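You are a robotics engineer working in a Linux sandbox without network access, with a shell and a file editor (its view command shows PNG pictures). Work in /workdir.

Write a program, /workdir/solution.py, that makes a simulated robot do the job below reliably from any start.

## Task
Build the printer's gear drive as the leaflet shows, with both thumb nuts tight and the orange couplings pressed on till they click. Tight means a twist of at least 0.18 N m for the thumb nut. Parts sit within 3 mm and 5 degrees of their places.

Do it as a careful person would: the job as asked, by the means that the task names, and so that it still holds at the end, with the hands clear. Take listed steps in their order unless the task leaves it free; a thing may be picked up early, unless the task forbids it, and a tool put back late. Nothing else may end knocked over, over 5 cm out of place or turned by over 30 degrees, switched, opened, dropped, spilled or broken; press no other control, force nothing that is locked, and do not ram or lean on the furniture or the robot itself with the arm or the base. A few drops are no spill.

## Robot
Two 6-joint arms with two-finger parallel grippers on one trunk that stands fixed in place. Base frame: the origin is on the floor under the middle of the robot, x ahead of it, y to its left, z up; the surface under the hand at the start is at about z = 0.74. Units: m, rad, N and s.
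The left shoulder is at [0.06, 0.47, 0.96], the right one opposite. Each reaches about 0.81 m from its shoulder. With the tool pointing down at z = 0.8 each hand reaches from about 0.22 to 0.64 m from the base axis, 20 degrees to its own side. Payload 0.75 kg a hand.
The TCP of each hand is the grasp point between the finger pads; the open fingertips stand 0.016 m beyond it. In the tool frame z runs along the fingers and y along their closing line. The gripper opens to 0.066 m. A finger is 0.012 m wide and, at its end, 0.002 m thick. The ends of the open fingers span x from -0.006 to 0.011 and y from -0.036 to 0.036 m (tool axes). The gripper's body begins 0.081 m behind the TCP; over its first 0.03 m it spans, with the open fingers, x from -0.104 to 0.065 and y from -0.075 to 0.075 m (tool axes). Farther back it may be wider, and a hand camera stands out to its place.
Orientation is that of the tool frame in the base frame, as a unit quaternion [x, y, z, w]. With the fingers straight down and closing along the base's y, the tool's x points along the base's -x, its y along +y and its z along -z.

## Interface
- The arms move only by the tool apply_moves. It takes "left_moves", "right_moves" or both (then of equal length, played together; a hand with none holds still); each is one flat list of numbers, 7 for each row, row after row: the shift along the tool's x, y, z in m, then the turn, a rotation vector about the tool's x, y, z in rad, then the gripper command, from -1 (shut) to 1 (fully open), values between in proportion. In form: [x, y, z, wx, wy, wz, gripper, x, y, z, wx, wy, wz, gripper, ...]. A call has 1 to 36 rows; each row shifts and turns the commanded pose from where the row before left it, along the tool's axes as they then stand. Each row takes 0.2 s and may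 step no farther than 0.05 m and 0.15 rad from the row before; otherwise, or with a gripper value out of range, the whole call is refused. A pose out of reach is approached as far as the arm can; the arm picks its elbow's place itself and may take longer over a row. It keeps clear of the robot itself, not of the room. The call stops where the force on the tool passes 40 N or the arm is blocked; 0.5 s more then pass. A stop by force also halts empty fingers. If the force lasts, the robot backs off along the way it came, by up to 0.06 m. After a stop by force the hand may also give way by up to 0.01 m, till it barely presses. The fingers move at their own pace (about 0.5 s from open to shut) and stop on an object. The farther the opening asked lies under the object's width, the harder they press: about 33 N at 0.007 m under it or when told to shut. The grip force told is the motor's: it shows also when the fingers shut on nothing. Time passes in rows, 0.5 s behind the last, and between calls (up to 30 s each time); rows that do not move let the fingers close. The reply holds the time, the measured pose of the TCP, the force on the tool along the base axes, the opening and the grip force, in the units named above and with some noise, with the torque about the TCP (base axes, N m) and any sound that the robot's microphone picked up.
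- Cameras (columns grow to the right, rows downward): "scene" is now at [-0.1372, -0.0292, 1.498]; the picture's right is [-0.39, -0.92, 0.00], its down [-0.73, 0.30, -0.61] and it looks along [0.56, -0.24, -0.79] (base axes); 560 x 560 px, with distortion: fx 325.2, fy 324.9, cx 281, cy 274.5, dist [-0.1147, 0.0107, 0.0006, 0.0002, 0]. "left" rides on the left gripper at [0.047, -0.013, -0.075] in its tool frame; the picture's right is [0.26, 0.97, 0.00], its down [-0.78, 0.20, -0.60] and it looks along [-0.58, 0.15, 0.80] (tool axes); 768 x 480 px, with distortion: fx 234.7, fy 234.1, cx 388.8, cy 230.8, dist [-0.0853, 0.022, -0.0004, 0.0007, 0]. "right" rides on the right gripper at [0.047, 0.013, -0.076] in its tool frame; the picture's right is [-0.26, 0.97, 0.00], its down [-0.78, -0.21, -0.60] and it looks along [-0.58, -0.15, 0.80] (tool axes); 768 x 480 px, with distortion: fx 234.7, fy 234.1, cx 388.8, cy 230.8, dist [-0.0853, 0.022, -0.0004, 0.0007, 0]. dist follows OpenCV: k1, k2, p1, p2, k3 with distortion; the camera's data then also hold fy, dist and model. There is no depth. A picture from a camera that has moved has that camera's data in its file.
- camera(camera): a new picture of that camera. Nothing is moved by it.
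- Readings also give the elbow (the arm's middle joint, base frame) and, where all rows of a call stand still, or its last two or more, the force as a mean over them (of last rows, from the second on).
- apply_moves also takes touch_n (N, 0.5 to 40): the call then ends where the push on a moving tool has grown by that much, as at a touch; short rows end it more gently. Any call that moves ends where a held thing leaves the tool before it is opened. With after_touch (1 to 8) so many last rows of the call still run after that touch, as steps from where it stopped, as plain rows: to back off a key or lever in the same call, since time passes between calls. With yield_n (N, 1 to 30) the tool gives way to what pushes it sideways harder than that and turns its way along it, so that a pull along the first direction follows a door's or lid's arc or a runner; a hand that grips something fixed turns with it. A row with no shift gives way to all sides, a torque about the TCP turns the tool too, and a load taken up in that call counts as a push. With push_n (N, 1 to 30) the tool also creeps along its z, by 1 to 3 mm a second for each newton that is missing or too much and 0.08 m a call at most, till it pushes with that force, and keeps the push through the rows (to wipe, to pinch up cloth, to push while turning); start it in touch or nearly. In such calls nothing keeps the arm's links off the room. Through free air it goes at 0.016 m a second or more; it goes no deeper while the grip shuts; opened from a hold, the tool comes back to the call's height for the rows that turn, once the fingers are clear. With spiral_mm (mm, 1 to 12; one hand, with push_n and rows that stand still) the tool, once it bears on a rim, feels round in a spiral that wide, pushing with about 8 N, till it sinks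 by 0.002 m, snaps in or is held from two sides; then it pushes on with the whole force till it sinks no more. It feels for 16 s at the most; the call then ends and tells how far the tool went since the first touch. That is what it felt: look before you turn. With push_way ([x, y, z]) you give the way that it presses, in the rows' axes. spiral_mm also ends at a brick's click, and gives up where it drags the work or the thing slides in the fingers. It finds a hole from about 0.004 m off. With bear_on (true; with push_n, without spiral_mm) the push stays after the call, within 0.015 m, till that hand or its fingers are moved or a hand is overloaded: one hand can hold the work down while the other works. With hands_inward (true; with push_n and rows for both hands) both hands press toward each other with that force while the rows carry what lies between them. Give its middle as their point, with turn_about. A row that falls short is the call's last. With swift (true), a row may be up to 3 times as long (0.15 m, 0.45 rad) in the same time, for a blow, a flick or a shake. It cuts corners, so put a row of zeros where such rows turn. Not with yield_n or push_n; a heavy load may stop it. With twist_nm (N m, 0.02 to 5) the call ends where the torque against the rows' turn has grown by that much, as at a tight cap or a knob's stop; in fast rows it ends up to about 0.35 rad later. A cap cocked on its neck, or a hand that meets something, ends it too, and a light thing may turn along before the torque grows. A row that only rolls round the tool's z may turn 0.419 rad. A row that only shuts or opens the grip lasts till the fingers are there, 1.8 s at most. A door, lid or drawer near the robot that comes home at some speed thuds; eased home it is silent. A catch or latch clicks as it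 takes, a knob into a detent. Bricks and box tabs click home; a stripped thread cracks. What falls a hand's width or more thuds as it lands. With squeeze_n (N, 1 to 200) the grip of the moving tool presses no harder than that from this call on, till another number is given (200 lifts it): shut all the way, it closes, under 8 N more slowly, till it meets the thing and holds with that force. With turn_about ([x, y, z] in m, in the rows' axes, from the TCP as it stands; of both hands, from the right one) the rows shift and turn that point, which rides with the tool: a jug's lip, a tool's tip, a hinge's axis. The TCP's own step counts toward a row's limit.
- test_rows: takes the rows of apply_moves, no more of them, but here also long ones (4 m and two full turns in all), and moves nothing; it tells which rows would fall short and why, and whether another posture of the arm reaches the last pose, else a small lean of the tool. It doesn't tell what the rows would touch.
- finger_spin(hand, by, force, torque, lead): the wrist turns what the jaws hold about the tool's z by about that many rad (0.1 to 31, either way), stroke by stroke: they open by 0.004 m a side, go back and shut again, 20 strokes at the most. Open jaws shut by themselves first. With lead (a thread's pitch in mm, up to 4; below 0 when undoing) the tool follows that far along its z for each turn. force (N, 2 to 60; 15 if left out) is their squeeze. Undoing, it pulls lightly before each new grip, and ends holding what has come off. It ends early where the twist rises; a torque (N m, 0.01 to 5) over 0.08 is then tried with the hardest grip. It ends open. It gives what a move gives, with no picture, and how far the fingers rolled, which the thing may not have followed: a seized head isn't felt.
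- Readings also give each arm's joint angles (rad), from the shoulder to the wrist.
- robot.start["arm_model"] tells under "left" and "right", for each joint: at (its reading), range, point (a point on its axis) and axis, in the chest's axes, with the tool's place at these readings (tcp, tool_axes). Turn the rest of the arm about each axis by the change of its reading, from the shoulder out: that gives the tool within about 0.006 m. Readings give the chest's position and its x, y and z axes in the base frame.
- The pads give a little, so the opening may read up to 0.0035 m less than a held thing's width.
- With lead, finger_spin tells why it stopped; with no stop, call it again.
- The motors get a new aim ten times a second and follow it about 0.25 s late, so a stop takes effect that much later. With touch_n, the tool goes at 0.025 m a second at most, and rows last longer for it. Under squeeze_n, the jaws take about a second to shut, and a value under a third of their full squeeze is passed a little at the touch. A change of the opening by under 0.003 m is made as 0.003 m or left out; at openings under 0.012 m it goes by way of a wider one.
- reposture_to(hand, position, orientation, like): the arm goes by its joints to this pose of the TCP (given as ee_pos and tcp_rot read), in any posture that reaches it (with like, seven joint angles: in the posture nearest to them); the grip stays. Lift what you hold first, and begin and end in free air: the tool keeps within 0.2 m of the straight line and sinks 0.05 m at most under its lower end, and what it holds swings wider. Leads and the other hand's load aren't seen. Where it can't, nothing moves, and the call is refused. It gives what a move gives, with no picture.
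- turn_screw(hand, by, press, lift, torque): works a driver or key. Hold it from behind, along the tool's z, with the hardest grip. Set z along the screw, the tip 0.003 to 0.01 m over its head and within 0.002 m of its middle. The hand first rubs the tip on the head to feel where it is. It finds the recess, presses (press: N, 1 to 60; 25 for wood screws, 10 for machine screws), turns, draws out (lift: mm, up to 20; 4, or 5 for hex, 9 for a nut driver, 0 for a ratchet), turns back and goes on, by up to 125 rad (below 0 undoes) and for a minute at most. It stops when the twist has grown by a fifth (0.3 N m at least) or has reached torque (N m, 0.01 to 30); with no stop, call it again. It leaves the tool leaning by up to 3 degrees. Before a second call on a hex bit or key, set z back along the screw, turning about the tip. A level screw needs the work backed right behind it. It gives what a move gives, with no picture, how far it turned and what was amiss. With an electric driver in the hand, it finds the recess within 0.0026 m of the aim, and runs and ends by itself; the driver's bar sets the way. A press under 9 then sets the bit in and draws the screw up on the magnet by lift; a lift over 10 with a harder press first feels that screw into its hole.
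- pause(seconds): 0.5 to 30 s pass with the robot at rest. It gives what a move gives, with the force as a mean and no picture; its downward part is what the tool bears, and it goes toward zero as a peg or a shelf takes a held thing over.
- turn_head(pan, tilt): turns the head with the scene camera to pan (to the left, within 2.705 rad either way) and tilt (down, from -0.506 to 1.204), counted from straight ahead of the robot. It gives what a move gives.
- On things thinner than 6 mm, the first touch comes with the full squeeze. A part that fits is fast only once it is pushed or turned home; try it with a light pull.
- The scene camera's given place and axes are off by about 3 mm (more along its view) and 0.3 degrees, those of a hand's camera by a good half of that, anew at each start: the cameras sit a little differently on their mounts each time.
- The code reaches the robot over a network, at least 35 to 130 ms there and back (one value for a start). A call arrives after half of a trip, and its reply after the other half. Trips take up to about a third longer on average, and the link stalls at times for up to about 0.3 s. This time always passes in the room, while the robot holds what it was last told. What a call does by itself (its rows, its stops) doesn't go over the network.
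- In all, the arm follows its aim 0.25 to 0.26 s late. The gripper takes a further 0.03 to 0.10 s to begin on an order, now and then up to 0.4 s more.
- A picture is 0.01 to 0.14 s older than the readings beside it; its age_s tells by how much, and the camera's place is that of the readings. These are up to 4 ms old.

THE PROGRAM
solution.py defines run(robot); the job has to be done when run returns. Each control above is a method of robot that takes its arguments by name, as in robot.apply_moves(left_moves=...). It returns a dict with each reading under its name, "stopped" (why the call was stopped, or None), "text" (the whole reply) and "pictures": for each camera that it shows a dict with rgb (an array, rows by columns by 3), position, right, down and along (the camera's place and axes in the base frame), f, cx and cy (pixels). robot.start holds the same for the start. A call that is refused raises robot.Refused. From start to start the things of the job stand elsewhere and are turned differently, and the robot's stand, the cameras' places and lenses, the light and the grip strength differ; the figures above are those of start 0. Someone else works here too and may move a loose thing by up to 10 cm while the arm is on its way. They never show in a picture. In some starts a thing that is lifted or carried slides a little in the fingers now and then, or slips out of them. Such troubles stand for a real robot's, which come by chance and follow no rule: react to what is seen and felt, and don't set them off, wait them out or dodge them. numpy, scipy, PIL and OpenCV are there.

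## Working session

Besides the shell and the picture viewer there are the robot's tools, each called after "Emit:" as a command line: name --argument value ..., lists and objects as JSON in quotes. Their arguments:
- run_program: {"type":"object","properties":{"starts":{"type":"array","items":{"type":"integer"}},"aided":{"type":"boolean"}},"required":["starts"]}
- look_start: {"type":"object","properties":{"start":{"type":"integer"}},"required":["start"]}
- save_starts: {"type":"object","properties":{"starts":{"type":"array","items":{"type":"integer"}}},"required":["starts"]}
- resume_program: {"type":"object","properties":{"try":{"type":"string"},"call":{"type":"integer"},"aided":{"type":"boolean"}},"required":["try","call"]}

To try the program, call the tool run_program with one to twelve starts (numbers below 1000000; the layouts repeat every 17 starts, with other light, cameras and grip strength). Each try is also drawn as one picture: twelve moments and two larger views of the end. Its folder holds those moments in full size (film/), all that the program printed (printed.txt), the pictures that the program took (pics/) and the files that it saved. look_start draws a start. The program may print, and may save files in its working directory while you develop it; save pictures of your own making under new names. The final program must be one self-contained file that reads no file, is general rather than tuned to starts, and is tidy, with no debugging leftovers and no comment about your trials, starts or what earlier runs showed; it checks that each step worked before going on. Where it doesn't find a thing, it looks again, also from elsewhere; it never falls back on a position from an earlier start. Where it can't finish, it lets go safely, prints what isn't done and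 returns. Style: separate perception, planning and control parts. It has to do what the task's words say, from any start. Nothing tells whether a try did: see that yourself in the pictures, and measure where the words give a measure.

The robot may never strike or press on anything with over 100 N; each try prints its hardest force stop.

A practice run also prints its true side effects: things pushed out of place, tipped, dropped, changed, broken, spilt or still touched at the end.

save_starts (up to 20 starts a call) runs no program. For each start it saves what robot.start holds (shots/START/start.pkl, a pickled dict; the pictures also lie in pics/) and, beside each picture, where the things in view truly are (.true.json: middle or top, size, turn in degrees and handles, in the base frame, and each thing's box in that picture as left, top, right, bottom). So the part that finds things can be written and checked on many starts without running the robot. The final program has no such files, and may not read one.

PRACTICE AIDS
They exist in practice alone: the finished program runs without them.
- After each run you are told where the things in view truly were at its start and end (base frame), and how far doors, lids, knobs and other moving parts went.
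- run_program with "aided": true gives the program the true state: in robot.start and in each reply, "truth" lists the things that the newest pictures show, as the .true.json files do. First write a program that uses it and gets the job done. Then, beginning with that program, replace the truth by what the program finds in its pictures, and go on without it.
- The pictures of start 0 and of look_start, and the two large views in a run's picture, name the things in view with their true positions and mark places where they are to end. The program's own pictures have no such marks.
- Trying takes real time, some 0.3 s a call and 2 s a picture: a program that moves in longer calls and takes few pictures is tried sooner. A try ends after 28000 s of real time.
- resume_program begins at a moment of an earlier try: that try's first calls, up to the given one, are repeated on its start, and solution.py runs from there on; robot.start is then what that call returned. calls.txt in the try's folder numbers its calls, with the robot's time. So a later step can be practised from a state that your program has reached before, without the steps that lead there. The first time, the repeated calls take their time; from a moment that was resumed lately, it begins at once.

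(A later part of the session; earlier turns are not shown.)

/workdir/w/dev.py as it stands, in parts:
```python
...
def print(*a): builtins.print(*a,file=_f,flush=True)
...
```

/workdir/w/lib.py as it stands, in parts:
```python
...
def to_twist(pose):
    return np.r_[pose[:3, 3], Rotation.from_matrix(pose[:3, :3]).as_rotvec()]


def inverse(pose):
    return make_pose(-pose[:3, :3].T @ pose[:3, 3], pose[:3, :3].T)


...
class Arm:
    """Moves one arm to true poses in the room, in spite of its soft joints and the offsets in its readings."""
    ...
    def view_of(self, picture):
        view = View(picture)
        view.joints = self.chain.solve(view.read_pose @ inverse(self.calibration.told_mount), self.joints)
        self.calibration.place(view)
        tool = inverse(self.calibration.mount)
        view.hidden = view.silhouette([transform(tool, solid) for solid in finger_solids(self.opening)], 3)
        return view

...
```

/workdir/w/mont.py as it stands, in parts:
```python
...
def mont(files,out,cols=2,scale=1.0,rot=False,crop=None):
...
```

```bash
cd /workdir && cat src/40_view.py src/45_calibration.py
```

```text
# =============================================================================
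# Perception: pictures, edges and the fitting of models to them
# =============================================================================

class View:
    """A picture of a hand's camera. Its pose is that of the camera in the room."""

    _ray_maps = {}

    def __init__(self, picture):
        self.rgb = np.ascontiguousarray(picture["rgb"])
        self.focal = np.array([picture["f"], picture.get("fy", picture["f"])])
        self.centre = np.array([picture["cx"], picture["cy"]])
        self.distortion = np.array(picture.get("dist", np.zeros(5)), float)
        axes = nearest_rotation(np.transpose([picture["right"], picture["down"], picture["along"]]))
        self.read_pose = make_pose(picture["position"], axes)
        self.pose = self.read_pose
        self.tool = None
        self.joints = None
        self.smooth = cv2.GaussianBlur(self.rgb.astype(np.float32), (0, 0), 0.7)
        self.hidden = np.zeros(self.rgb.shape[:2], bool)

    def project(self, points):
        """The pixels of points that are given in the camera's frame."""
        depth = np.maximum(points[..., 2:], np.linalg.norm(points[..., :2], axis=-1, keepdims=True) / 2.4)
        x, y = np.moveaxis(points[..., :2] / np.maximum(depth, 1e-6), -1, 0)
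        k1, k2, p1, p2, k3 = self.distortion
        r2 = x * x + y * y
        radial = 1 + r2 * (k1 + r2 * (k2 + r2 * k3))
        bent = np.stack([x * radial + 2 * p1 * x * y + p2 * (r2 + 2 * x * x),
                         y * radial + p1 * (r2 + 2 * y * y) + 2 * p2 * x * y], axis=-1)
        return bent * self.focal + self.centre

    def pixels_of(self, points):
        """The pixels of points that are given in the room's frame."""
        return self.project(transform(inverse(self.pose), points))

    def rays(self, pixels):
        matrix = np.array([[self.focal[0], 0, self.centre[0]], [0, self.focal[1], self.centre[1]], [0, 0, 1]])
        flat = cv2.undistortPointsIter(np.asarray(pixels, float).reshape(-1, 1, 2), matrix, self.distortion,
                                       None, None, (cv2.TERM_CRITERIA_COUNT, 30, 0))[:, 0]
        return np.c_[flat, np.ones(len(flat))]

    def on_level(self, pixels, z):
        """Where the pixels' rays meet the level plane at that height."""
        rays = self.rays(pixels) @ self.pose[:3, :3].T
        reach = (z - self.pose[2, 3]) / np.minimum(rays[:, 2], -1e-3)
        return self.pose[:3, 3] + rays * reach[:, None]

    @staticmethod
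    def sample(image, pixels, outside=np.nan):
        where = [pixels[..., 1], pixels[..., 0]]
        if image.ndim == 2:
            return map_coordinates(image, where, order=1, cval=outside)
        return np.stack([map_coordinates(image[..., k], where, order=1, cval=outside)
                         for k in range(image.shape[2])], axis=-1)

    def blocked(self, pixels, mask=None):
        """Which of the pixels lie outside the picture, behind the fingers or under the mask."""
        mask = self.hidden if mask is None else self.hidden | mask
        column, row = np.moveaxis(np.rint(pixels).astype(int), -1, 0)
        inside = (column >= 1) & (column < mask.shape[1] - 1) & (row >= 1) & (row < mask.shape[0] - 1)
        return ~inside | mask[np.where(inside, row, 0), np.where(inside, column, 0)]

    def silhouette(self, solids, margin=0):
        """The mask of convex solids, each given by its corners in the camera's frame."""
        mask = np.zeros(self.hidden.shape, np.uint8)
        for corners in solids:
            if corners[:, 2].max() <= 0:
                continue
            if len(corners) <= 16:
                corners = ((corners[:, None] + corners[None]) / 2).reshape(-1, 3)
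            outline = cv2.convexHull(np.rint(self.project(corners) * 8).astype(np.int32))
            cv2.fillConvexPoly(mask, outline, 1, shift=3)
        if margin:
            mask = cv2.dilate(mask, cv2.getStructuringElement(cv2.MORPH_ELLIPSE, (2 * margin + 1,) * 2))
        return mask > 0


def finger_points(points, side, opening):
    """Points of one finger in the tool's frame."""
    return np.c_[points[:, 0], side * (opening / 2 + points[:, 1]), points[:, 2]]


def finger_solids(opening):
    return [finger_points(piece, side, opening) for side in (-1, 1) for piece in FINGER_PIECES]


def image_normals(view, points, tangents, outward):
    """The pixels of outline points, and the outward normals of the outline there."""
    pixels = view.project(points)
    along = view.project(points + 1e-4 * tangents) - pixels
    normals = unit(np.c_[along[:, 1], -along[:, 0]] + 1e-12)
    sense = np.sign(((view.project(points + 1e-4 * outward) - pixels) * normals).sum(axis=1))
    return pixels, normals * sense[:, None]


def find_steps(view, image, pixels, normals, reach, least, mask=None):
    """Finds along each normal where the image falls most steeply. Gives the offsets and which are valid."""
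    offsets = np.arange(-reach - 1.5, reach + 1.51, 0.5)
    probes = pixels[:, None] + offsets[None, :, None] * normals[:, None]
    profiles = view.sample(image, probes)
    profiles[view.blocked(probes, mask)] = np.nan
    fall = np.nan_to_num(profiles[:, :-4] - profiles[:, 4:], nan=-1.0)
    best = np.clip(fall.argmax(axis=1), 1, fall.shape[1] - 2)
    before, peak, after = (fall[np.arange(len(best)), best + k] for k in (-1, 0, 1))
    valid = (peak > least) & (peak >= before) & (peak >= after) & (before > 0) & (after > 0)
    fraction = 0.25 * (before - after) / np.minimum(before - 2 * peak + after, -1e-6)
    return offsets[best + 2] + np.where(valid, fraction, 0), valid


@dataclass
class Fit:
    """A model's pose in the camera's frame, and how well the picture bears it out."""
    pose: np.ndarray
    information: np.ndarray
    inliers: int
    expected: int

    @property
    def support(self):
        return self.inliers / max(self.expected, 1)


def solve_pose(view, pose, points, targets, normals, prior, prior_information, tolerance, noise):
    """Moves the pose till the model's points lie on the found edges. Twists count in the model's frame."""
    information, misses = np.zeros((6, 6)), np.zeros(len(points))
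    for _ in range(6):
        seen = transform(pose, points)
        pixels = view.project(seen)
        misses = ((pixels - targets) * normals).sum(axis=1)
        slopes = np.stack([((view.project(seen + 1e-5 * axis) - pixels) * normals).sum(axis=1) / 1e-5
                           for axis in pose[:3, :3].T], axis=1)
        jacobian = np.hstack([slopes, np.cross(points, slopes)])
        weights = 1 / (1 + (misses / tolerance) ** 2) ** 2 / noise ** 2
        information = jacobian.T @ (weights[:, None] * jacobian)
        pull = jacobian.T @ (weights * misses) + prior_information @ to_twist(inverse(prior) @ pose)
        pose = pose @ from_twist(-np.linalg.solve(information + prior_information, pull))
    return pose, information, misses


def fit_outline(view, image, outline, guess, prior_information, reaches, least, mask=None, noise=0.7, prior=None):
    """Fits a model to the places where the image falls off outward, from coarse to fine.

    outline(pose) gives the model's edge points with their tangents and outward directions."""
    prior = guess if prior is None else prior
    fit = Fit(guess, np.zeros((6, 6)), 0, 0)
    for reach in reaches:
        points, tangents, outward = outline(fit.pose)
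        axes = fit.pose[:3, :3].T
        pixels, normals = image_normals(view, transform(fit.pose, points), tangents @ axes, outward @ axes)
        in_sight = ~view.blocked(pixels, mask)
        if in_sight.sum() < 6:
            return Fit(fit.pose, np.zeros((6, 6)), 0, int(in_sight.sum()))
        points, pixels, normals = points[in_sight], pixels[in_sight], normals[in_sight]
        offsets, valid = find_steps(view, image, pixels, normals, reach, least, mask)
        targets = pixels + offsets[:, None] * normals
        pose, information, misses = solve_pose(view, fit.pose, points[valid], targets[valid], normals[valid],
                                               prior, prior_information, max(0.8, reach / 2), noise)
        fit = Fit(pose, information, int((np.abs(misses) < 0.9).sum()), len(points))
    return fit


def spread_information(shift, turn):
    """The information matrix of independent errors of these sizes, each a number or one for each axis."""
    return np.diag(1 / np.r_[np.broadcast_to(shift, 3), np.broadcast_to(turn, 3)] ** 2)


def locate_fingers(views, mount, opening):
    """The camera's true pose in the tool's frame, from the fingers' edges in pictures of the open hand."""
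    view = views[0]
    grey = np.median([np.log(v.smooth.mean(axis=2) + 8) for v in views], axis=0)
    shares = np.linspace(0.1, 0.85, 12)[:, None]
    points, tangents, outward = [], [], []
    for side in (-1, 1):
        corners = finger_points(FINGER_EDGE, side, opening)
        for start, end in zip(corners, corners[1:]):
            points.append(start + shares * (end - start))
            tangents.append(np.tile(unit(end - start), (len(shares), 1)))
            outward.append(unit(points[-1] - corners.mean(axis=0)))
    edge = [np.vstack(rows) for rows in (points, tangents, outward)]
    tool = inverse(mount)
    pixels, normals = image_normals(view, transform(tool, edge[0]), *(rows @ tool[:3, :3].T for rows in edge[1:]))

    def contrast(shift):
        moved = view.project(transform(tool, edge[0] + shift))
        step = view.sample(grey, moved + 2 * normals) - view.sample(grey, moved - 2 * normals)
        return np.clip(step, -0.5, 0.5).sum()

    steps = np.arange(-6, 6.1, 1.0) * MM
    guess = tool @ make_pose(max(box_corners(steps, steps, steps[::3]), key=contrast))
    fit = fit_outline(view, -grey, lambda pose: edge, guess, spread_information(3 * MM, 1e-5), (3, 2, 2), 0.08,
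                      prior=tool)
    return inverse(fit.pose), fit.support


def rectangle_outline(half, z=0.0, step=2 * MM):
    points, outward = [], []
    for axis in (0, 1):
        for side in (-1, 1):
            for place in np.arange(step - half[1 - axis], half[1 - axis] - step / 2, step):
                point, normal = np.array([place, place, z]), np.zeros(3)
                point[axis], normal[axis] = side * half[axis], side
                points.append(point)
                outward.append(normal)
    return np.array(points), np.cross(UP, outward), np.array(outward)


PLATE_OUTLINE = rectangle_outline(PLATE_HALF)


def fit_plate(view, guess, prior_information, reaches, mask=None):
    """The plate's pose in the camera's frame. Its bare metal stands out from the mat by its red."""
    return fit_outline(view, view.smooth[..., 0], lambda pose: PLATE_OUTLINE, guess, prior_information,
                       reaches, 6, mask)
class Calibration:
    """How an arm truly stands, against its readings: an offset for each joint, and the camera's mount."""

    JOINT_SPREAD = np.array([1.2, 0.5, 0.7, 3.0, 3.0, 1.5]) * DEG
    MOUNT_SPREAD = 0.15 * DEG
    REPEATABILITY = np.diag(np.r_[[0.5 * MM] * 3, [0.12 * DEG] * 3] ** 2)

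    def __init__(self, chain, mount):
        self.chain = chain
        self.told_mount = mount
        self.finger_mount = mount
        self.mount = mount
        self.offsets = np.zeros(6)
        self.spread = self.JOINT_SPREAD
        self.sightings = []

    def tool_pose(self, joints):
        return self.chain.pose(joints + self.offsets)

    def place(self, view):
        view.tool = self.tool_pose(view.joints)
        view.pose = view.tool @ self.mount

    def _turned_mount(self, turn):
        """The mount, turned about the fingertips so that they keep their place in the picture."""
        return turn_about(UP * FINGERTIP_Z, turn) @ self.finger_mount

    def learn(self, view, fit, plate, plate_spread):
        """Takes one more sighting of the plate into account, and gives the plate's best pose."""
        covariance = np.linalg.inv(fit.information + spread_information(0.1, 1.0)) + self.REPEATABILITY
        self.sightings.append((view.joints, fit.pose, np.linalg.cholesky(np.linalg.inv(covariance)).T))
        spread = np.r_[self.JOINT_SPREAD, [self.MOUNT_SPREAD] * 3, plate_spread]

        def unpack(values):
            values = values * spread
            return values[:6], self._turned_mount(values[6:9]), plate @ level_pose(*values[9:11], 0, values[11])

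        def misses(values):
            offsets, mount, place = unpack(values)
            rows = [whiten @ to_twist(inverse(self.chain.pose(joints + offsets) @ mount @ seen) @ place)
                    for joints, seen, whiten in self.sightings]
            return np.r_[np.ravel(rows), values]

        result = least_squares(misses, np.r_[self.offsets / self.JOINT_SPREAD, np.zeros(6)], max_nfev=8)
        self.offsets, self.mount, place = unpack(result.x)
        self.spread = (np.sqrt(np.diag(np.linalg.inv(result.jac.T @ result.jac))) * spread)[:6]
        return place
```

```bash
cd /workdir && cat src/70_arm.py w/dev.py w/e1.py w/build.py w/mont.py
```

```text
# =============================================================================
# Control: one arm with its gripper and camera
# =============================================================================

class Arm:
    """Moves one arm to true poses in the room, in spite of its soft joints and the offsets in its readings."""

    ROW_TURN = 0.12
    MAX_ROWS = 36
    # How far the aim of each joint has to lead it before the joint gives way to friction.
    SLACK = np.array([2.5, 13.0, 5.0, 2.5, 2.5, 2.0]) * 1e-3

    def __init__(self, robot, side):
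        self.robot, self.side = robot, side
        self.reading = robot.start
        chest = make_pose(self.reading["chest position"], nearest_rotation(np.transpose(self.reading["chest axes"])))
        self.chain = Chain(self.reading["arm_model"][side], chest)
        self.joints = self._read_joints()
        mount = inverse(self.chain.pose(self.joints)) @ View(self.reading["pictures"][side]).read_pose
        self.calibration = Calibration(self.chain, mount)
        self.aim = self.chain.pose(self.joints)
        self.lead = np.zeros(6)
        self.grip = 1.0
        self.sounds = ""

    # ---- readings

    def _read_joints(self):
        """The joint angles, made finer by the tool's position, which is told more exactly."""
        joints = np.array(self.reading[self.side + "_joint angles"])[Chain.JOINTS]
        pose, jacobian = self.chain.forward(joints)
        miss = np.array(self.reading[self.side + "_ee_pos"]) - pose[:3, 3]
        rows = jacobian[:3]
        return joints + rows.T @ np.linalg.solve(rows @ rows.T + 0.01 * np.eye(3), miss)

    @property
    def pose(self):
        return self.calibration.tool_pose(self.joints)

    @property
    def opening(self):
        return self.reading[self.side + "_width"]

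    @property
    def force(self):
        return np.array(self.reading[self.side + "_wrist_force"])

    def _take(self, reading):
        self.reading = reading
        self.joints = self._read_joints()
        return reading

    def view_of(self, picture):
        view = View(picture)
        view.joints = self.chain.solve(view.read_pose @ inverse(self.calibration.told_mount), self.joints)
        self.calibration.place(view)
        tool = inverse(self.calibration.mount)
        view.hidden = view.silhouette([transform(tool, solid) for solid in finger_solids(self.opening)], 3)
        return view

    def look(self):
        view = self.view_of(self.robot.camera(camera=self.side)["pictures"][self.side])
        self.joints = view.joints
        return view

    # ---- motion

    def _send(self, aims, grips=None, **options):
        """Runs rows that take the aim through the given poses, which count in the readings' frame."""
        grips = [self.grip] * len(aims) if grips is None else grips
        for first in range(0, len(aims), self.MAX_ROWS):
            rows = []
            for aim, grip in list(zip(aims, grips))[first:first + self.MAX_ROWS]:
                rows += [*to_twist(inverse(self.aim) @ aim), grip]
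                self.aim, self.grip = aim, grip
            self._take(self.robot.apply_moves(**{self.side + "_moves": [float(x) for x in rows]}, **options))
            if self.reading["stopped"] or "push_n" in options:
                self._lose_aim()
                break
        return self.reading["stopped"]

    def _lose_aim(self):
        """After a call that chose its own end, the aim is taken to lie where the tool is."""
        self.aim = self.chain.pose(self.joints)
        self.lead = np.zeros(6)

    def _steps(self, start, end, step):
        change = to_twist(inverse(start) @ end)
        count = max(np.linalg.norm(change[:3]) / step, np.linalg.norm(change[3:]) / self.ROW_TURN)
        count = max(1, int(np.ceil(count - 1e-6)))
        return [blend(start, end, (k + 1) / count) for k in range(count)]

    def _joints_for(self, pose, near):
        offsets = self.calibration.offsets
        return self.chain.solve(pose, near + offsets) - offsets

    def move(self, *poses, step=0.035, rest=0, opening=None, **options):
        """Goes through the poses in straight lines, leading each joint by its slack."""
        if opening is not None:
            self.grip = float(np.clip(2 * opening / FULL_OPENING - 1, -1, 1))
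        bias = self.chain.solve(self.aim, self.joints) - self.joints - self.lead
        fade = options.pop("fade", False)
        aims, start, joints = [], self.pose, self.joints
        for pose in poses:
            for waypoint in self._steps(start, pose, step):
                following = self._joints_for(waypoint, joints)
                self.lead = np.clip(self.lead + 12 * (following - joints), -self.SLACK, self.SLACK)
                joints = following
                aims += self._steps((aims or [self.aim])[-1], self.chain.pose(joints + self.lead + bias), 0.049)
            start = pose
        return self._send(aims + aims[-1:] * rest, **options)

    def settle(self, pose, tolerance=0.7 * MM, height_tolerance=1.0 * MM, tries=4):
        """Creeps up on a pose close by till the tool's readings agree with it."""
        for _ in range(tries):
            miss = pose[:3, 3] - self.pose[:3, 3]
            if np.linalg.norm(miss[:2]) < tolerance and abs(miss[2]) < height_tolerance:
                return True
            self.move(pose)
        return False

    def set_opening(self, opening, **options):
        self.grip = float(np.clip(2 * opening / FULL_OPENING - 1, -1, 1))
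        return self._send([self.aim], **options)
import pickle, builtins, time, traceback
np.set_printoptions(precision=2,suppress=True,linewidth=200)
_f=open('out.txt','w')
def print(*a): builtins.print(*a,file=_f,flush=True)
LOG=[]
def keep(tag,arm,view,**kw):
    LOG.append(dict(tag=tag,side=arm.side,rgb=view.rgb,read_pose=view.read_pose,pose=view.pose,tool=view.tool,joints=view.joints,opening=arm.opening,mount=arm.calibration.mount,**kw)); return view
def dump(**kw): pickle.dump((kw,LOG),open('log.pkl','wb'))
DOWN=np.diag([-1.,1,-1])
def tool_at(x,y,z,yaw=0,lean=0,roll=0): return make_pose((x,y,z),rotation(UP*yaw*DEG)@rotation([0,-lean*DEG,0])@rotation([roll*DEG,0,0])@DOWN)
def truth(robot,name): return [t for t in robot.start['truth'] if t['name']==name]
def devcal(robot,a):
    t=truth(robot,'drive plate')[0]; plate=level_pose(*t['centre'][:2],PLATE_Z,t['yaw']*DEG); x,y=t['centre'][:2]
    views=[]
    for p in [tool_at(x,y,0.95,15),tool_at(x-.04,y,0.90,-45),tool_at(x-.02,y+.03,0.89,80),tool_at(x+.03,y,0.93,15,-15),tool_at(x-.08,y,0.88,15,25),tool_at(x-.03,y-.03,0.90,40,0,20)]:
        a.move(p,rest=2); views.append(a.look())
    m,sup=locate_fingers(views,a.calibration.told_mount,a.opening); a.calibration.mount=a.calibration.finger_mount=m
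    print('mount',(m[:3,3]-a.calibration.told_mount[:3,3])*1e3,sup)
    for i,v in enumerate(views):
        a.calibration.place(v)
        f=fit_plate(v,inverse(v.pose)@plate,spread_information(.05,.3),(30,15,8,4,2,2) if i==0 else (12,6,3,2,2))
        plate=a.calibration.learn(v,f,plate,[.02,.02,.1]); a.calibration.place(v)
        print('cal',f.inliers,f.expected,a.calibration.offsets/DEG,a.calibration.spread/DEG,plate[:2,3]*1e3,yaw_of(plate)/DEG,to_twist(inverse(v.pose@f.pose)@plate)*1e3)
    return plate
def run(robot):
    a=Arm(robot,'right'); b=Arm(robot,'left')
    plate=devcal(robot,a)
    def go(p,tag,**kw):
        a.move(p,rest=2); e=(a.pose[:3,3]-p[:3,3])*1e3; print(tag,'err',e,a.reading['stopped']); keep(tag,a,a.look(),**kw)
    base=yaw_of(plate)/DEG+90
    for px in(-.1,-.05,0,.05,.1):
        x,y,_=transform(plate,[px,-.03,0]); go(tool_at(x,y,0.85,base,20),'pins')
    for yw,px in((-70,-.12),(-70,-.04),(-70,.05),(90,.11),(90,.02),(90,-.07)):
        x,y,_=transform(plate,[px,0,0]); go(tool_at(x,y,0.85,base+yw,0),'pins')
    a.move(tool_at(.4,-.3,.9))
    for t in robot.start['truth']:
        x,y,z=t['centre']
        if t['size'][0]<.06 and np.hypot(x-.06,y+.47)<.56 and x>.24:
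            a.move(at_height(a.pose,.87),tool_at(x,y,.87))
            go(tool_at(x,y,.80),t['name'],truth=t); go(tool_at(x-.02,y,.795,0,22),t['name'],truth=t)
    t=truth(robot,'gear cover')[0]; x,y,_=t['centre']; a.move(at_height(a.pose,.87),tool_at(x,y,.87))
    for dy,yw,z in((0,10,.87),(.06,90,.83),(-.03,90,.82),(-.05,-80,.83),(.04,-80,.82),(0,10,.82)): go(tool_at(x+.02*(yw==10),y+dy,z,yw),'cover',truth=t)
    a.move(tool_at(.33,-.16,.98)); b.move(tool_at(.33,.06,1.0,-90,45),rest=2); keep('grip',b,b.look(),other=a.pose)
    a.move(tool_at(.33,-.16,.98,90),rest=2); keep('grip',b,b.look(),other=a.pose)
    robot.camera(camera='scene')
    dump(plate=plate,pic={k:v for k,v in robot.start['pictures']['right'].items() if k!='rgb'})
import glob,sys
parts=[open(f).read().strip('\n') for f in sorted(glob.glob('/workdir/src/*.py'))]
lib='\n\n\n'.join(parts)+'\n'
open('/workdir/w/lib.py','w').write(lib)
extra=''.join('\n\n'+open(f).read() for f in sys.argv[1:])
open('/workdir/solution.py','w').write(lib+extra)
compile(lib+extra,'solution.py','exec')
import cv2,numpy as np,sys
def mont(files,out,cols=2,scale=1.0,rot=False,crop=None):
    ims=[]
    for f in files:
        im=cv2.imread(f) if isinstance(f,str) else f
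        if crop: im=im[crop[1]:crop[3],crop[0]:crop[2]]
        if rot: im=cv2.rotate(im,cv2.ROTATE_180)
        if scale!=1: im=cv2.resize(im,None,fx=scale,fy=scale,interpolation=cv2.INTER_CUBIC if scale>1 else cv2.INTER_AREA)
        im=im.copy()
        if isinstance(f,str): cv2.putText(im,f.split('/')[-1][:-4],(3,14),0,0.5,(0,255,255),1)
        ims.append(im)
    h=max(i.shape[0] for i in ims); w=max(i.shape[1] for i in ims)
    ims=[np.pad(i,((0,h-i.shape[0]),(0,w-i.shape[1]),(0,0))) for i in ims]
    while len(ims)%cols: ims.append(np.zeros_like(ims[0]))
    cv2.imwrite(out,np.vstack([np.hstack(ims[i:i+cols]) for i in range(0,len(ims),cols)]))
```

Emit:
run_program --starts '[0,11]' --aided true

```text
start 0: the program ran to its end; ended at 127 s after 94 calls; force stops 0; side effects: none; picture: runs/006_start0/film.png
truly, at the start (base frame, m): drive plate middle [0.464, -0.285, 0.778], turned -78.0 degrees; white double gear middle [0.297, 0.155, 0.753], turned -144.0 degrees; black drum gear middle [0.294, -0.563, 0.749], turned 156.0 degrees; yellow idler gear middle [0.449, 0.099, 0.749], turned 86.0 degrees; tall blue gear middle [0.392, -0.651, 0.753], turned 91.0 degrees; red double gear middle [0.586, -0.491, 0.753], turned 102.0 degrees; green fuser gear middle [0.501, -0.06, 0.749], turned -156.0 degrees; yellow idler gear middle [0.462, -0.459, 0.749], turned 85.0 degrees; gear cover middle [0.325, -0.264, 0.745], turned -87.0 degrees; brass spacer middle [0.49, 0.091, 0.755], turned 125.0 degrees; brass spacer middle [0.329, -0.068, 0.755], turned 129.0 degrees; thumb nut middle [0.339, 0.086, 0.747], turned -6.0 degrees; drive coupling middle [0.416, -0.111, 0.749], turned 46.0 degrees; thumb nut middle [0.244, -0.285,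 0.747], turned 0.0 degrees; drive coupling middle [0.268, -0.625, 0.749], turned -152.0 degrees; leaflet middle [0.735, -0.213, 0.873], turned -91.0 degrees
truly, at the end (base frame, m): drive plate middle [0.464, -0.285, 0.778], turned -78.0 degrees; white double gear middle [0.297, 0.155, 0.753], turned -144.0 degrees; black drum gear middle [0.302, -0.508, 0.749], turned 157.0 degrees; yellow idler gear middle [0.449, 0.099, 0.749], turned 86.0 degrees; tall blue gear middle [0.392, -0.651, 0.753], turned 91.0 degrees; red double gear middle [0.586, -0.491, 0.753], turned 102.0 degrees; green fuser gear middle [0.501, -0.06, 0.749], turned -156.0 degrees; yellow idler gear middle [0.462, -0.459, 0.749], turned 85.0 degrees; gear cover middle [0.325, -0.264, 0.745], turned -87.0 degrees; brass spacer middle [0.49, 0.091, 0.755], turned 125.0 degrees; brass spacer middle [0.329, -0.068, 0.755], turned 129.0 degrees; thumb nut middle [0.339, 0.086, 0.747], turned -6.0 degrees; drive coupling middle [0.416, -0.111, 0.749], turned 46.0 degrees; thumb nut middle [0.244, -0.285, 0.747], turned 0.0 degrees; drive coupling middle [0.268, -0.625, 0.749], turned -152.0 degrees; leaflet middle [0.735, -0.213, 0.873], turned -91.0 degrees

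start 11: the program ran to its end; ended at 121 s after 89 calls; force stops 0; side effects: none; picture: runs/006_start11/film.png
truly, at the start (base frame, m): drive plate middle [0.5, -0.18, 0.778], turned -90.0 degrees; white double gear middle [0.32, 0.101, 0.753], turned -41.0 degrees; black drum gear middle [0.405, -0.616, 0.749], turned 59.0 degrees; yellow idler gear middle [0.452, -0.01, 0.749], turned 164.0 degrees; tall blue gear middle [0.394, -0.356, 0.753], turned 81.0 degrees; red double gear middle [0.499, -0.43, 0.753], turned -44.0 degrees; green fuser gear middle [0.604, -0.23, 0.749], turned -50.0 degrees; yellow idler gear middle [0.518, -0.348, 0.749], turned 77.0 degrees; gear cover middle [0.325, -0.112, 0.745], turned -77.0 degrees; brass spacer middle [0.477, 0.097, 0.755], turned -179.0 degrees; brass spacer middle [0.603, -0.363, 0.755], turned 20.0 degrees; thumb nut middle [0.474, 0.045, 0.747], turned -96.0 degrees; drive coupling middle [0.632, -0.075, 0.749], turned -59.0 degrees; thumb nut middle [0.528, -0.511, 0.747], turned 126.0 degrees; drive coupling middle [0.299, -0.41, 0.749], turned 85.0 degrees; leaflet middle [0.787, -0.159, 0.873], turned -94.0 degrees
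truly, at the end (base frame, m): drive plate middle [0.5, -0.18, 0.778], turned -90.0 degrees; white double gear middle [0.32, 0.101, 0.753], turned -41.0 degrees; black drum gear middle [0.405, -0.616, 0.749], turned 59.0 degrees; yellow idler gear middle [0.452, -0.01, 0.749], turned 164.0 degrees; tall blue gear middle [0.394, -0.356, 0.753], turned 81.0 degrees; red double gear middle [0.499, -0.43, 0.753], turned -44.0 degrees; green fuser gear middle [0.604, -0.23, 0.749], turned -50.0 degrees; yellow idler gear middle [0.518, -0.348, 0.749], turned 77.0 degrees; gear cover middle [0.325, -0.112, 0.745], turned -77.0 degrees; brass spacer middle [0.477, 0.097, 0.755], turned -179.0 degrees; brass spacer middle [0.603, -0.363, 0.755], turned 20.0 degrees; thumb nut middle [0.474, 0.045, 0.747], turned -96.0 degrees; drive coupling middle [0.632, -0.075, 0.749], turned -59.0 degrees; thumb nut middle [0.528, -0.511, 0.747], turned 126.0 degrees; drive coupling middle [0.299, -0.41, 0.749], turned 85.0 degrees
```

View /workdir/start0/pics/000_scene.png

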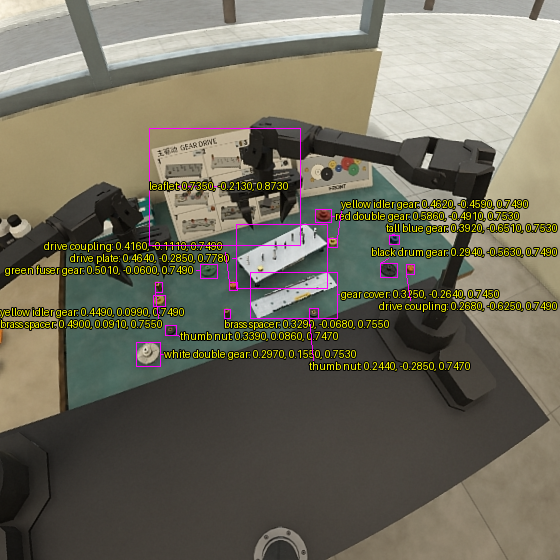

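View /workdir/w/leaf.png

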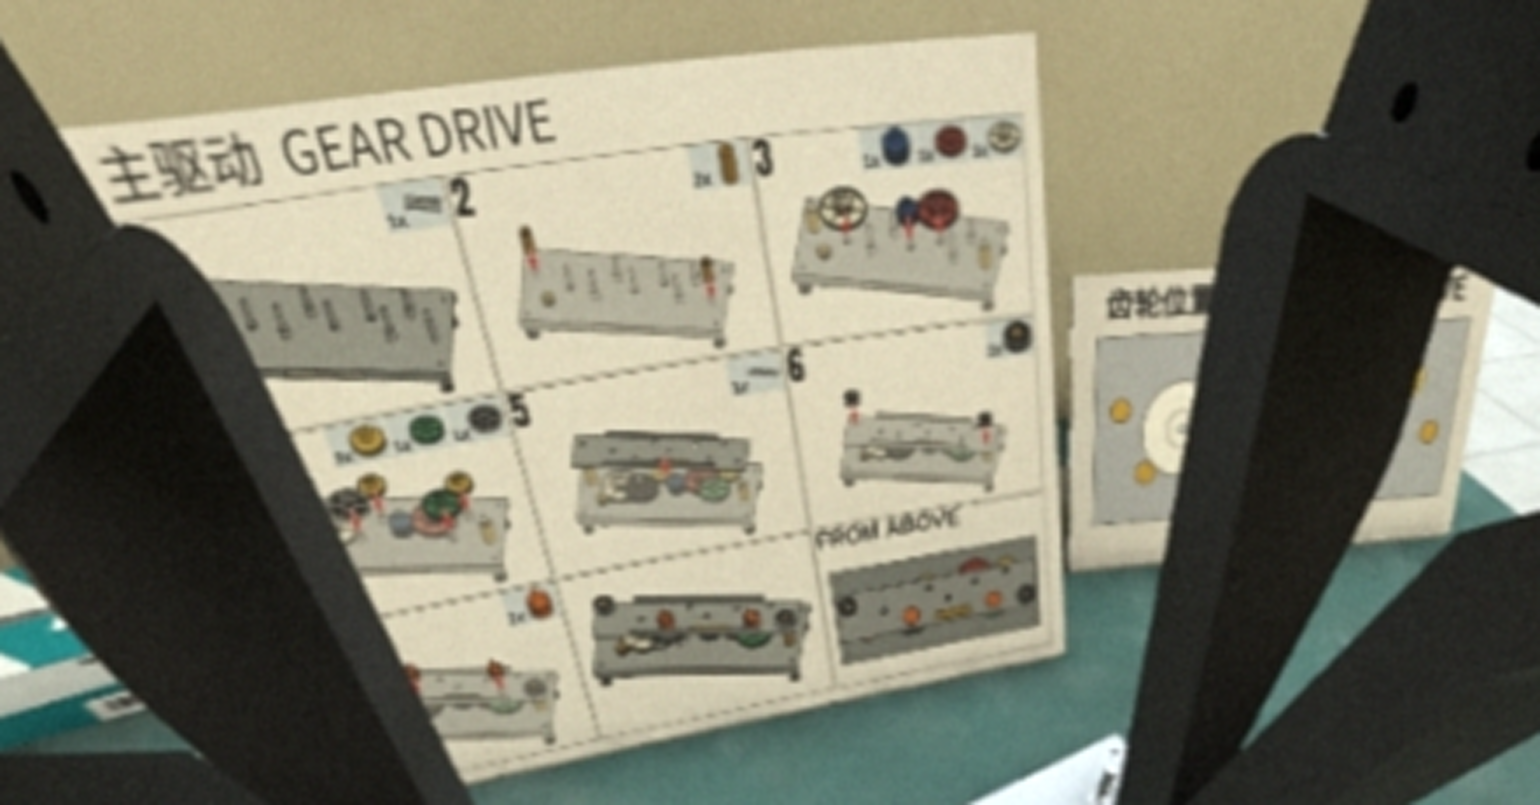

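```bash
cd /workdir && cat runs/006_start0/out.txt; head -12 runs/006_start11/out.txt; ls runs/006_start0/pics | grep png | tr '\n' ' '; cat w/base.py
```

```text
mount [-0. -0.  0.] 0.0
cal 325 335 [-0.27  0.1   0.12  3.12 -0.31  0.12] [1.07 0.34 0.52 0.29 0.35 1.45] [ 461.24 -278.81] -76.0957119313482 [ 0.03  0.   -0.01 -0.1   0.44 -0.  ]
cal 272 275 [-0.01  0.05  0.2   3.21 -0.04  2.07] [1.07 0.33 0.5  0.19 0.29 1.1 ] [ 457.86 -276.74] -77.89176653791199 [ 0.72  0.32 -0.09 -1.29 -0.36  1.26]
cal 238 240 [ 0.08  0.19 -0.06  3.09  0.03  3.27] [1.07 0.31 0.48 0.14 0.25 0.85] [ 459.17 -277.27] -78.9639364653415 [-1.21 -0.56  0.32  1.39 -2.53 -0.59]
cal 299 306 [-0.02  0.13  0.03  3.1   0.12  2.51] [1.07 0.21 0.34 0.12 0.2  0.64] [ 458.89 -277.98] -78.27658076505777 [-0.21 -0.17  0.03 -1.74  2.76 -1.4 ]
cal 288 298 [-0.02  0.31 -0.27  2.97  0.31  1.76] [1.07 0.16 0.25 0.09 0.15 0.41] [ 459.81 -278.21] -77.47374264039291 [-0.73  0.72  0.03  2.06 -6.08 -2.32]
cal 288 294 [-0.02  0.19 -0.09  2.9   0.34  1.12] [1.07 0.15 0.24 0.08 0.13 0.32] [ 459.34 -278.9 ] -76.78645056021062 [-1.06 -0.7   0.26  2.11 -1.88 -0.67]
pins err [-0.3   2.14  1.63] None
pins err [ 2.31 -1.17  2.39] None
pins err [0.74 0.98 0.29] None
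pins err [-2.13  0.8   0.64] None
pins err [-1.   -0.79 -0.09] None
pins err [-0.05 -0.9  -1.98] None
pins err [ 1.79 -2.06  1.48] None
pins err [ 0.5   0.95 -0.41] None
pins err [-3.14  2.86 -0.44] None
pins err [-1.21 -0.42 -1.18] None
pins err [-0.29  2.15  2.6 ] None
black drum gear err [-0.58  3.28 -4.36] None
black drum gear err [3.82 0.24 4.22] None
tall blue gear err [ 3.1  -1.36  1.33] None
tall blue gear err [0.29 2.63 2.65] None
red double gear err [ 3.62 -0.    2.39] None
red double gear err [-0.73  0.83 -0.9 ] None
yellow idler gear err [-2.16  1.93 -1.08] None
yellow idler gear err [1.36 2.05 1.45] None
brass spacer err [ 3.58 -0.37  2.62] None
brass spacer err [-0.26 -0.65 -2.14] None
drive coupling err [-0.72  2.25  1.25] None
drive coupling err [-1.35  1.14 -0.33] None
thumb nut err [-1.53 -4.85 -2.44] None
thumb nut err [1.44 1.72 1.64] None
drive coupling err [2.85 0.43 0.04] None
drive coupling err [-0.15  3.35  0.48] None
cover err [-0.5   0.5  -0.16] None
cover err [-0.    1.08  0.25] None
cover err [2.18 1.23 4.76] None
cover err [-1.4   0.62 -1.32] None
cover err [-2.39 -1.89 -1.13] None
cover err [0.68 2.64 1.07] None
mount [-1.21  2.17  0.47] 0.32142857142857145
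cal 339 345 [-0.13 -0.06 -0.11  3.45 -3.06 -0.01] [1.03 0.31 0.55 0.26 0.38 1.45] [ 506.2  -170.82] -90.16758958544976 [ 0.03 -0.   -0.01  0.19  0.53  0.03]
cal 279 291 [-0.04 -0.03 -0.21  3.44 -3.07 -0.35] [1.03 0.29 0.5  0.2  0.27 1.05] [ 506.33 -169.89] -89.81767214370971 [ 0.01 -0.06  0.35 -2.04  1.77  2.01]
cal 239 242 [-0.02 -0.03 -0.23  3.52 -3.07 -0.64] [1.03 0.28 0.49 0.15 0.25 0.88] [ 506.2  -169.54] -89.53519853456811 [-0.42  0.11  0.09  1.91  0.37  0.18]
cal 329 333 [-0.15 -3.92  6.13  3.8  -5.13 -3.53] [1.04 0.15 0.26 0.11 0.18 0.58] [ 490.51 -178.92] -86.85021065817023 [ 1.21  2.25  5.41 49.37 14.1  -5.17]
cal 27 209 [-0.18 -4.48  7.18  3.87 -5.13 -7.14] [1.04 0.13 0.21 0.1  0.17 0.47] [ 487.69 -180.14] -83.28104659171268 [  1.99  -2.87  -5.06  92.24 -55.1  -65.08]
cal 332 334 [ 0.09 -4.25  6.82  3.7  -5.23 -3.81] [1.04 0.12 0.2  0.08 0.14 0.36] [ 486.61 -178.75] -86.53993748165927 [ 1.96  1.75 -1.7  -7.79 -3.84 12.32]
pins err [ 0.04  0.79 -1.6 ] None
pins err [ 2.03 -1.17 -0.04] None
pins err [0.08 0.37 0.73] None
pins err [-0.19 -0.55  1.05] None
pins err [-0.2   0.13  0.77] None
000_left.png 000_right.png 000_scene.png 002_right.png 004_right.png 007_right.png 009_right.png 012_right.png 014_right.png 017_right.png 019_right.png 021_right.png 023_right.png 026_right.png 028_right.png 030_right.png 033_right.png 036_right.png 038_right.png 040_right.png 045_right.png 048_right.png 051_right.png 054_right.png 057_right.png 060_right.png 063_right.png 066_right.png 070_right.png 072_right.png 076_right.png 078_right.png 082_right.png 084_right.png 088_right.png 090_right.png 094_right.png 096_right.png 099_right.png 102_right.png 104_right.png 106_right.png 110_left.png 113_left.png 114_scene.png import cv2,numpy as np,json
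from scipy.spatial.transform import Rotation as Rot
from scipy.optimize import least_squares
from scipy.ndimage import map_coordinates
class Pic:
        s.bgr=cv2.imread(path+'.png'); s.rgb=s.bgr[...,::-1].copy(); j=json.load(open(path+'.json')); s.j=j
        s.K=np.array([[j['f'],0,j['cx']],[0,j['fy'],j['cy']],[0,0,1]]); s.dist=np.array(j['dist'],float)
        R=np.array([j['right'],j['down'],j['along']]).T
        u,_,vt=np.linalg.svd(R); s.T=np.eye(4); s.T[:3,:3]=u@vt; s.T[:3,3]=j['position']
    def proj(s,Pc):
        x=Pc[...,0]/Pc[...,2]; y=Pc[...,1]/Pc[...,2]; k1,k2,p1,p2,k3=s.dist
        r2=x*x+y*y; d=1+k1*r2+k2*r2*r2
        xd=x*d+2*p1*x*y+p2*(r2+2*x*x); yd=y*d+p1*(r2+2*y*y)+2*p2*x*y
        return np.stack([s.K[0,0]*xd+s.K[0,2],s.K[1,1]*yd+s.K[1,2]],-1)
    def ray(s,uv):
        uv=np.asarray(uv,float).reshape(-1,1,2)
        n=cv2.undistortPointsIter(uv,s.K,s.dist,None,None,(3,50,1e-10)).reshape(-1,2)
        return np.c_[n,np.ones(len(n))]
def tf(T,P): return np.asarray(P)@T[:3,:3].T+T[:3,3]
def se3(x):
    T=np.eye(4); T[:3,:3]=Rot.from_rotvec(x[3:6]).as_matrix(); T[:3,3]=x[:3]; return T
def pose(x,y,z,yaw): return se3([x,y,z,0,0,np.radians(yaw)])
inv=np.linalg.inv
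def pnp(pic,P,uv,T0):
    f=lambda x:(pic.proj(tf(T0@se3(x),P))-uv).ravel()
    r=least_squares(f,np.zeros(6),x_scale=0.01); return T0@se3(r.x), np.sqrt(np.mean(r.fun**2))
def rectify(pic,Tco,x0,x1,y0,y1,z=0,res=0.0002):
    X,Y=np.meshgrid(np.arange(x0,x1,res),np.arange(y1,y0,-res))
    uv=pic.proj(tf(Tco,np.stack([X,Y,X*0+z],-1))).astype(np.float32)
    return cv2.remap(pic.bgr,uv[...,0],uv[...,1],cv2.INTER_CUBIC)
import pickle
class DPic(Pic):
    def __init__(s,j):
        s.j=j; s.rgb=np.ascontiguousarray(j['rgb']); s.bgr=s.rgb[...,::-1].copy()
        s.K=np.array([[j['f'],0,j['cx']],[0,j['fy'],j['cy']],[0,0,1]]); s.dist=np.array(j['dist'],float)
        R=np.array([j['right'],j['down'],j['along']]).T
        u,_,vt=np.linalg.svd(R); s.T=np.eye(4); s.T[:3,:3]=u@vt; s.T[:3,3]=j['position']
def rect_pts(hx,hy,z=0,step=0.002):
    P=[];N=[]
    for sg in(-1,1):
        for x in np.arange(-hx+.002,hx-.0019,step): P.append([x,sg*hy,z]);N.append([0,sg,0])
        for y in np.arange(-hy+.002,hy-.0019,step): P.append([sg*hx,y,z]);N.append([sg,0,0])
    return np.array(P,float),np.array(N,float)
def edges(pic,F,mask,T,P,N,rng,minc=8):
    Pc=tf(T,P); ok=(Pc[:,2]>0.02)&(np.hypot(Pc[:,0],Pc[:,1])<2.1*Pc[:,2])
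    Tg=np.cross(N,[0,0,1])
    uv=pic.proj(Pc); t=pic.proj(tf(T,P+Tg*1e-4))-uv; o=pic.proj(tf(T,P+N*1e-4))-uv
    n=np.c_[t[:,1],-t[:,0]]; n/=np.linalg.norm(n,axis=1)[:,None]; n*=np.sign((n*o).sum(1))[:,None]
    s=np.arange(-rng-1,rng+1.01,0.5); Q=uv[:,None]+s[None,:,None]*n[:,None]
    pr=map_coordinates(F,[Q[...,1],Q[...,0]],order=1,cval=np.nan); mk=map_coordinates(mask.astype(float),[Q[...,1],Q[...,0]],order=1,cval=1)>0
    g=pr[:,:-4]-pr[:,4:]; g[mk[:,:-4]|mk[:,4:]]=0; g=np.nan_to_num(g); ss=s[2:-2]
    k=g.argmax(1); ok&=(k>0)&(k<len(ss)-1); k=np.clip(k,1,len(ss)-2); i=np.arange(len(k))
    a,b,c=g[i,k-1],g[i,k],g[i,k+1]; ok&=(b>minc)&(a>0)&(c>0)
    d=ss[k]+0.5*0.5*(a-c)/np.minimum(a-2*b+c,-1e-6)
    return ok,uv+d[:,None]*n,n
def fit(pic,F,mask,T,P,N,sched=(30,15,8,4,2.5,2.5)):
    for rng in sched:
        ok,q,n=edges(pic,F,mask,T,P,N,rng)
        f=lambda x:((pic.proj(tf(T@se3(x),P[ok]))-q[ok])*n[ok]).sum(1)
        r=least_squares(f,np.zeros(6),x_scale=0.01,loss='cauchy',f_scale=max(0.3,rng/8)); T=T@se3(r.x)
    return T,ok,q,n,r.fun
J6=[0,1,3,4,5,6]
def fk(model,q):
    "axes, points (base frame) and tool pose"
    T=np.eye(4); T[2,3]=0.96; A=[];B=[]
    for j in J6:
        a=np.array(model['axis'][j]); a/=np.linalg.norm(a); p=np.array(model['point'][j])
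        A.append(T[:3,:3]@a); B.append(tf(T,p))
        S=np.eye(4); S[:3,:3]=Rot.from_rotvec(a*(q[j]-model['at'][j])).as_matrix(); S[:3,3]=p-S[:3,:3]@p
        T=T@S
    M=np.eye(4); M[:3,:3]=np.array(model['tool_axes']).T; M[:3,3]=model['tcp']
    return np.array(A),np.array(B),T@M
def bend(A,B,d):
    T=np.eye(4)
    for a,p,x in zip(A,B,d):
        S=np.eye(4); S[:3,:3]=Rot.from_rotvec(a*x).as_matrix(); S[:3,3]=p-S[:3,:3]@p; T=T@S
    return T
def log6(T): return np.r_[T[:3,3],Rot.from_matrix(T[:3,:3]).as_rotvec()]
```

```bash
cd /workdir && python3 -c "
import sys; sys.path.insert(0,'w')
from mont import mont
import glob
f=sorted(glob.glob('runs/006_start11/pics/*_right.png'))[:7]+sorted(glob.glob('runs/006_start0/pics/*_right.png'))[:2]
mont(f,'w/a.png',3,0.66)
"; head -30 runs/006_start11/calls.txt | cut -c1-200
```

```text
1 2.0 s apply_moves
2 2.0 s camera
3 5.0 s apply_moves
4 5.1 s camera
5 10.1 s apply_moves
6 10.2 s camera
7 13.4 s apply_moves
8 13.4 s camera
9 15.7 s apply_moves
10 15.8 s camera
11 18.2 s apply_moves
12 18.2 s camera
13 21.6 s apply_moves
14 21.7 s camera
15 23.1 s apply_moves
16 23.2 s camera
17 24.5 s apply_moves
18 24.6 s camera
19 26.0 s apply_moves
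20 26.1 s camera
21 27.4 s apply_moves
22 27.5 s camera
23 30.7 s apply_moves
24 30.7 s camera
25 32.3 s apply_moves
26 32.4 s camera
27 34.0 s apply_moves
28 34.0 s camera
29 39.8 s apply_moves
30 39.9 s camera
```

View /workdir/w/a.png

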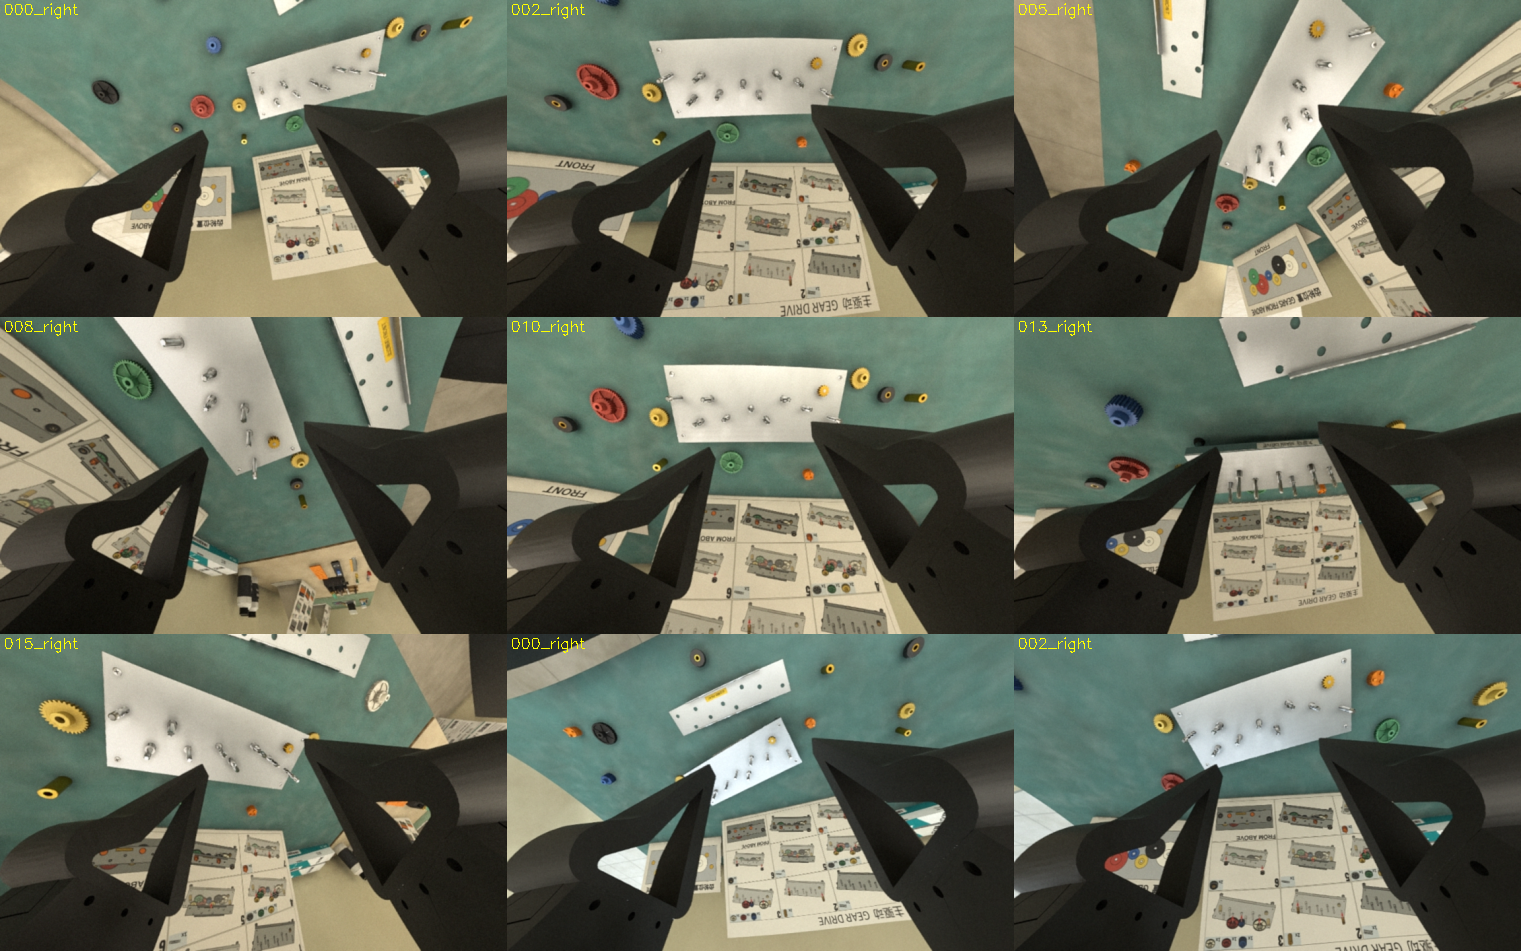

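```bash
cd /workdir && cat runs/006_start11/pics/010_right.json; echo; ls runs/006_start11; python3 - <<'E'
import sys,pickle; sys.path.insert(0,'w')
from lib import *
import json
np.set_printoptions(precision=3,suppress=True,linewidth=200)
st=pickle.load(open('shots/11/start.pkl','rb'))
class R: start=st
a=Arm(R,'right')
print(a.chain.limits, a.chain.span,a.chain.hand_length,a.chain.shoulder, a.chain.points)
for n in ['002','005','008','010','013','015']:
    j=json.load(open(f'runs/006_start11/pics/{n}_right.json')); j['rgb']=cv2.imread(f'runs/006_start11/pics/{n}_right.png')[...,::-1]
    v=a.view_of(j); a.joints=v.joints
    print(n,v.joints,v.tool[:3,3],to_twist(inverse(v.pose)@v.read_pose)*1e3,j.get('age_s'))
E
```

```text
{"position": [0.4862, -0.1864, 1.0122], "right": [-0.0183, 0.9985, -0.0504], "down": [0.9226, 0.0363, 0.3839], "along": [0.3852, -0.0395, -0.922], "f": 234.7, "cx": 388.8, "cy": 230.8, "fy": 234.1, "dist": [-0.0853, 0.022, -0.0004, 0.0007, 0], "model": "radial", "age_s": 0.029}
calls.txt
film
film.png
log.pkl
out.txt
pics
printed.txt
solution.py
[[-3.054  3.054]
 [-1.815  1.222]
 [ 0.035  3.107]
 [-3.054  3.054]
 [-1.833  2.199]
 [-3.054  3.054]] 0.6059290889440736 0.19972408467683608 [ 0.06 -0.47  0.96] [[ 0.06  -0.47   0.912]
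 [ 0.06  -0.47   0.96 ]
 [ 0.177 -0.424  1.239]
 [ 0.363 -0.352  1.225]
 [ 0.456 -0.316  1.219]
 [ 0.455 -0.316  1.114]]
002 [ 0.586  0.65   0.981 -0.005  1.521  0.32 ] [ 0.499 -0.18   0.945] [ 0.  0.  0.  0. -0. -0.] 0.034
005 [0.624 0.552 1.302 0.007 1.289 1.407] [ 0.462 -0.179  0.901] [ 0.  0. -0.  0. -0. -0.] 0.046
008 [ 0.653  0.673  1.13  -0.012  1.341 -0.734] [ 0.478 -0.153  0.889] [-0.  0.  0.  0.  0.  0.] 0.031
010 [0.525 1.021 0.366 0.082 1.994 0.276] [ 0.515 -0.19   0.928] [ 0.003  0.005  0.     0.001 -0.     0.   ] 0.029
013 [ 0.77   0.241  1.989 -0.373  0.576  0.768] [ 0.401 -0.194  0.871] [-0.001  0.     0.001 -0.003 -0.006 -0.002] 0.038
015 [ 0.426  0.581  1.288  0.351  1.368 -0.358] [ 0.475 -0.208  0.903] [0. 0. 0. 0. 0. 0.] 0.041
```

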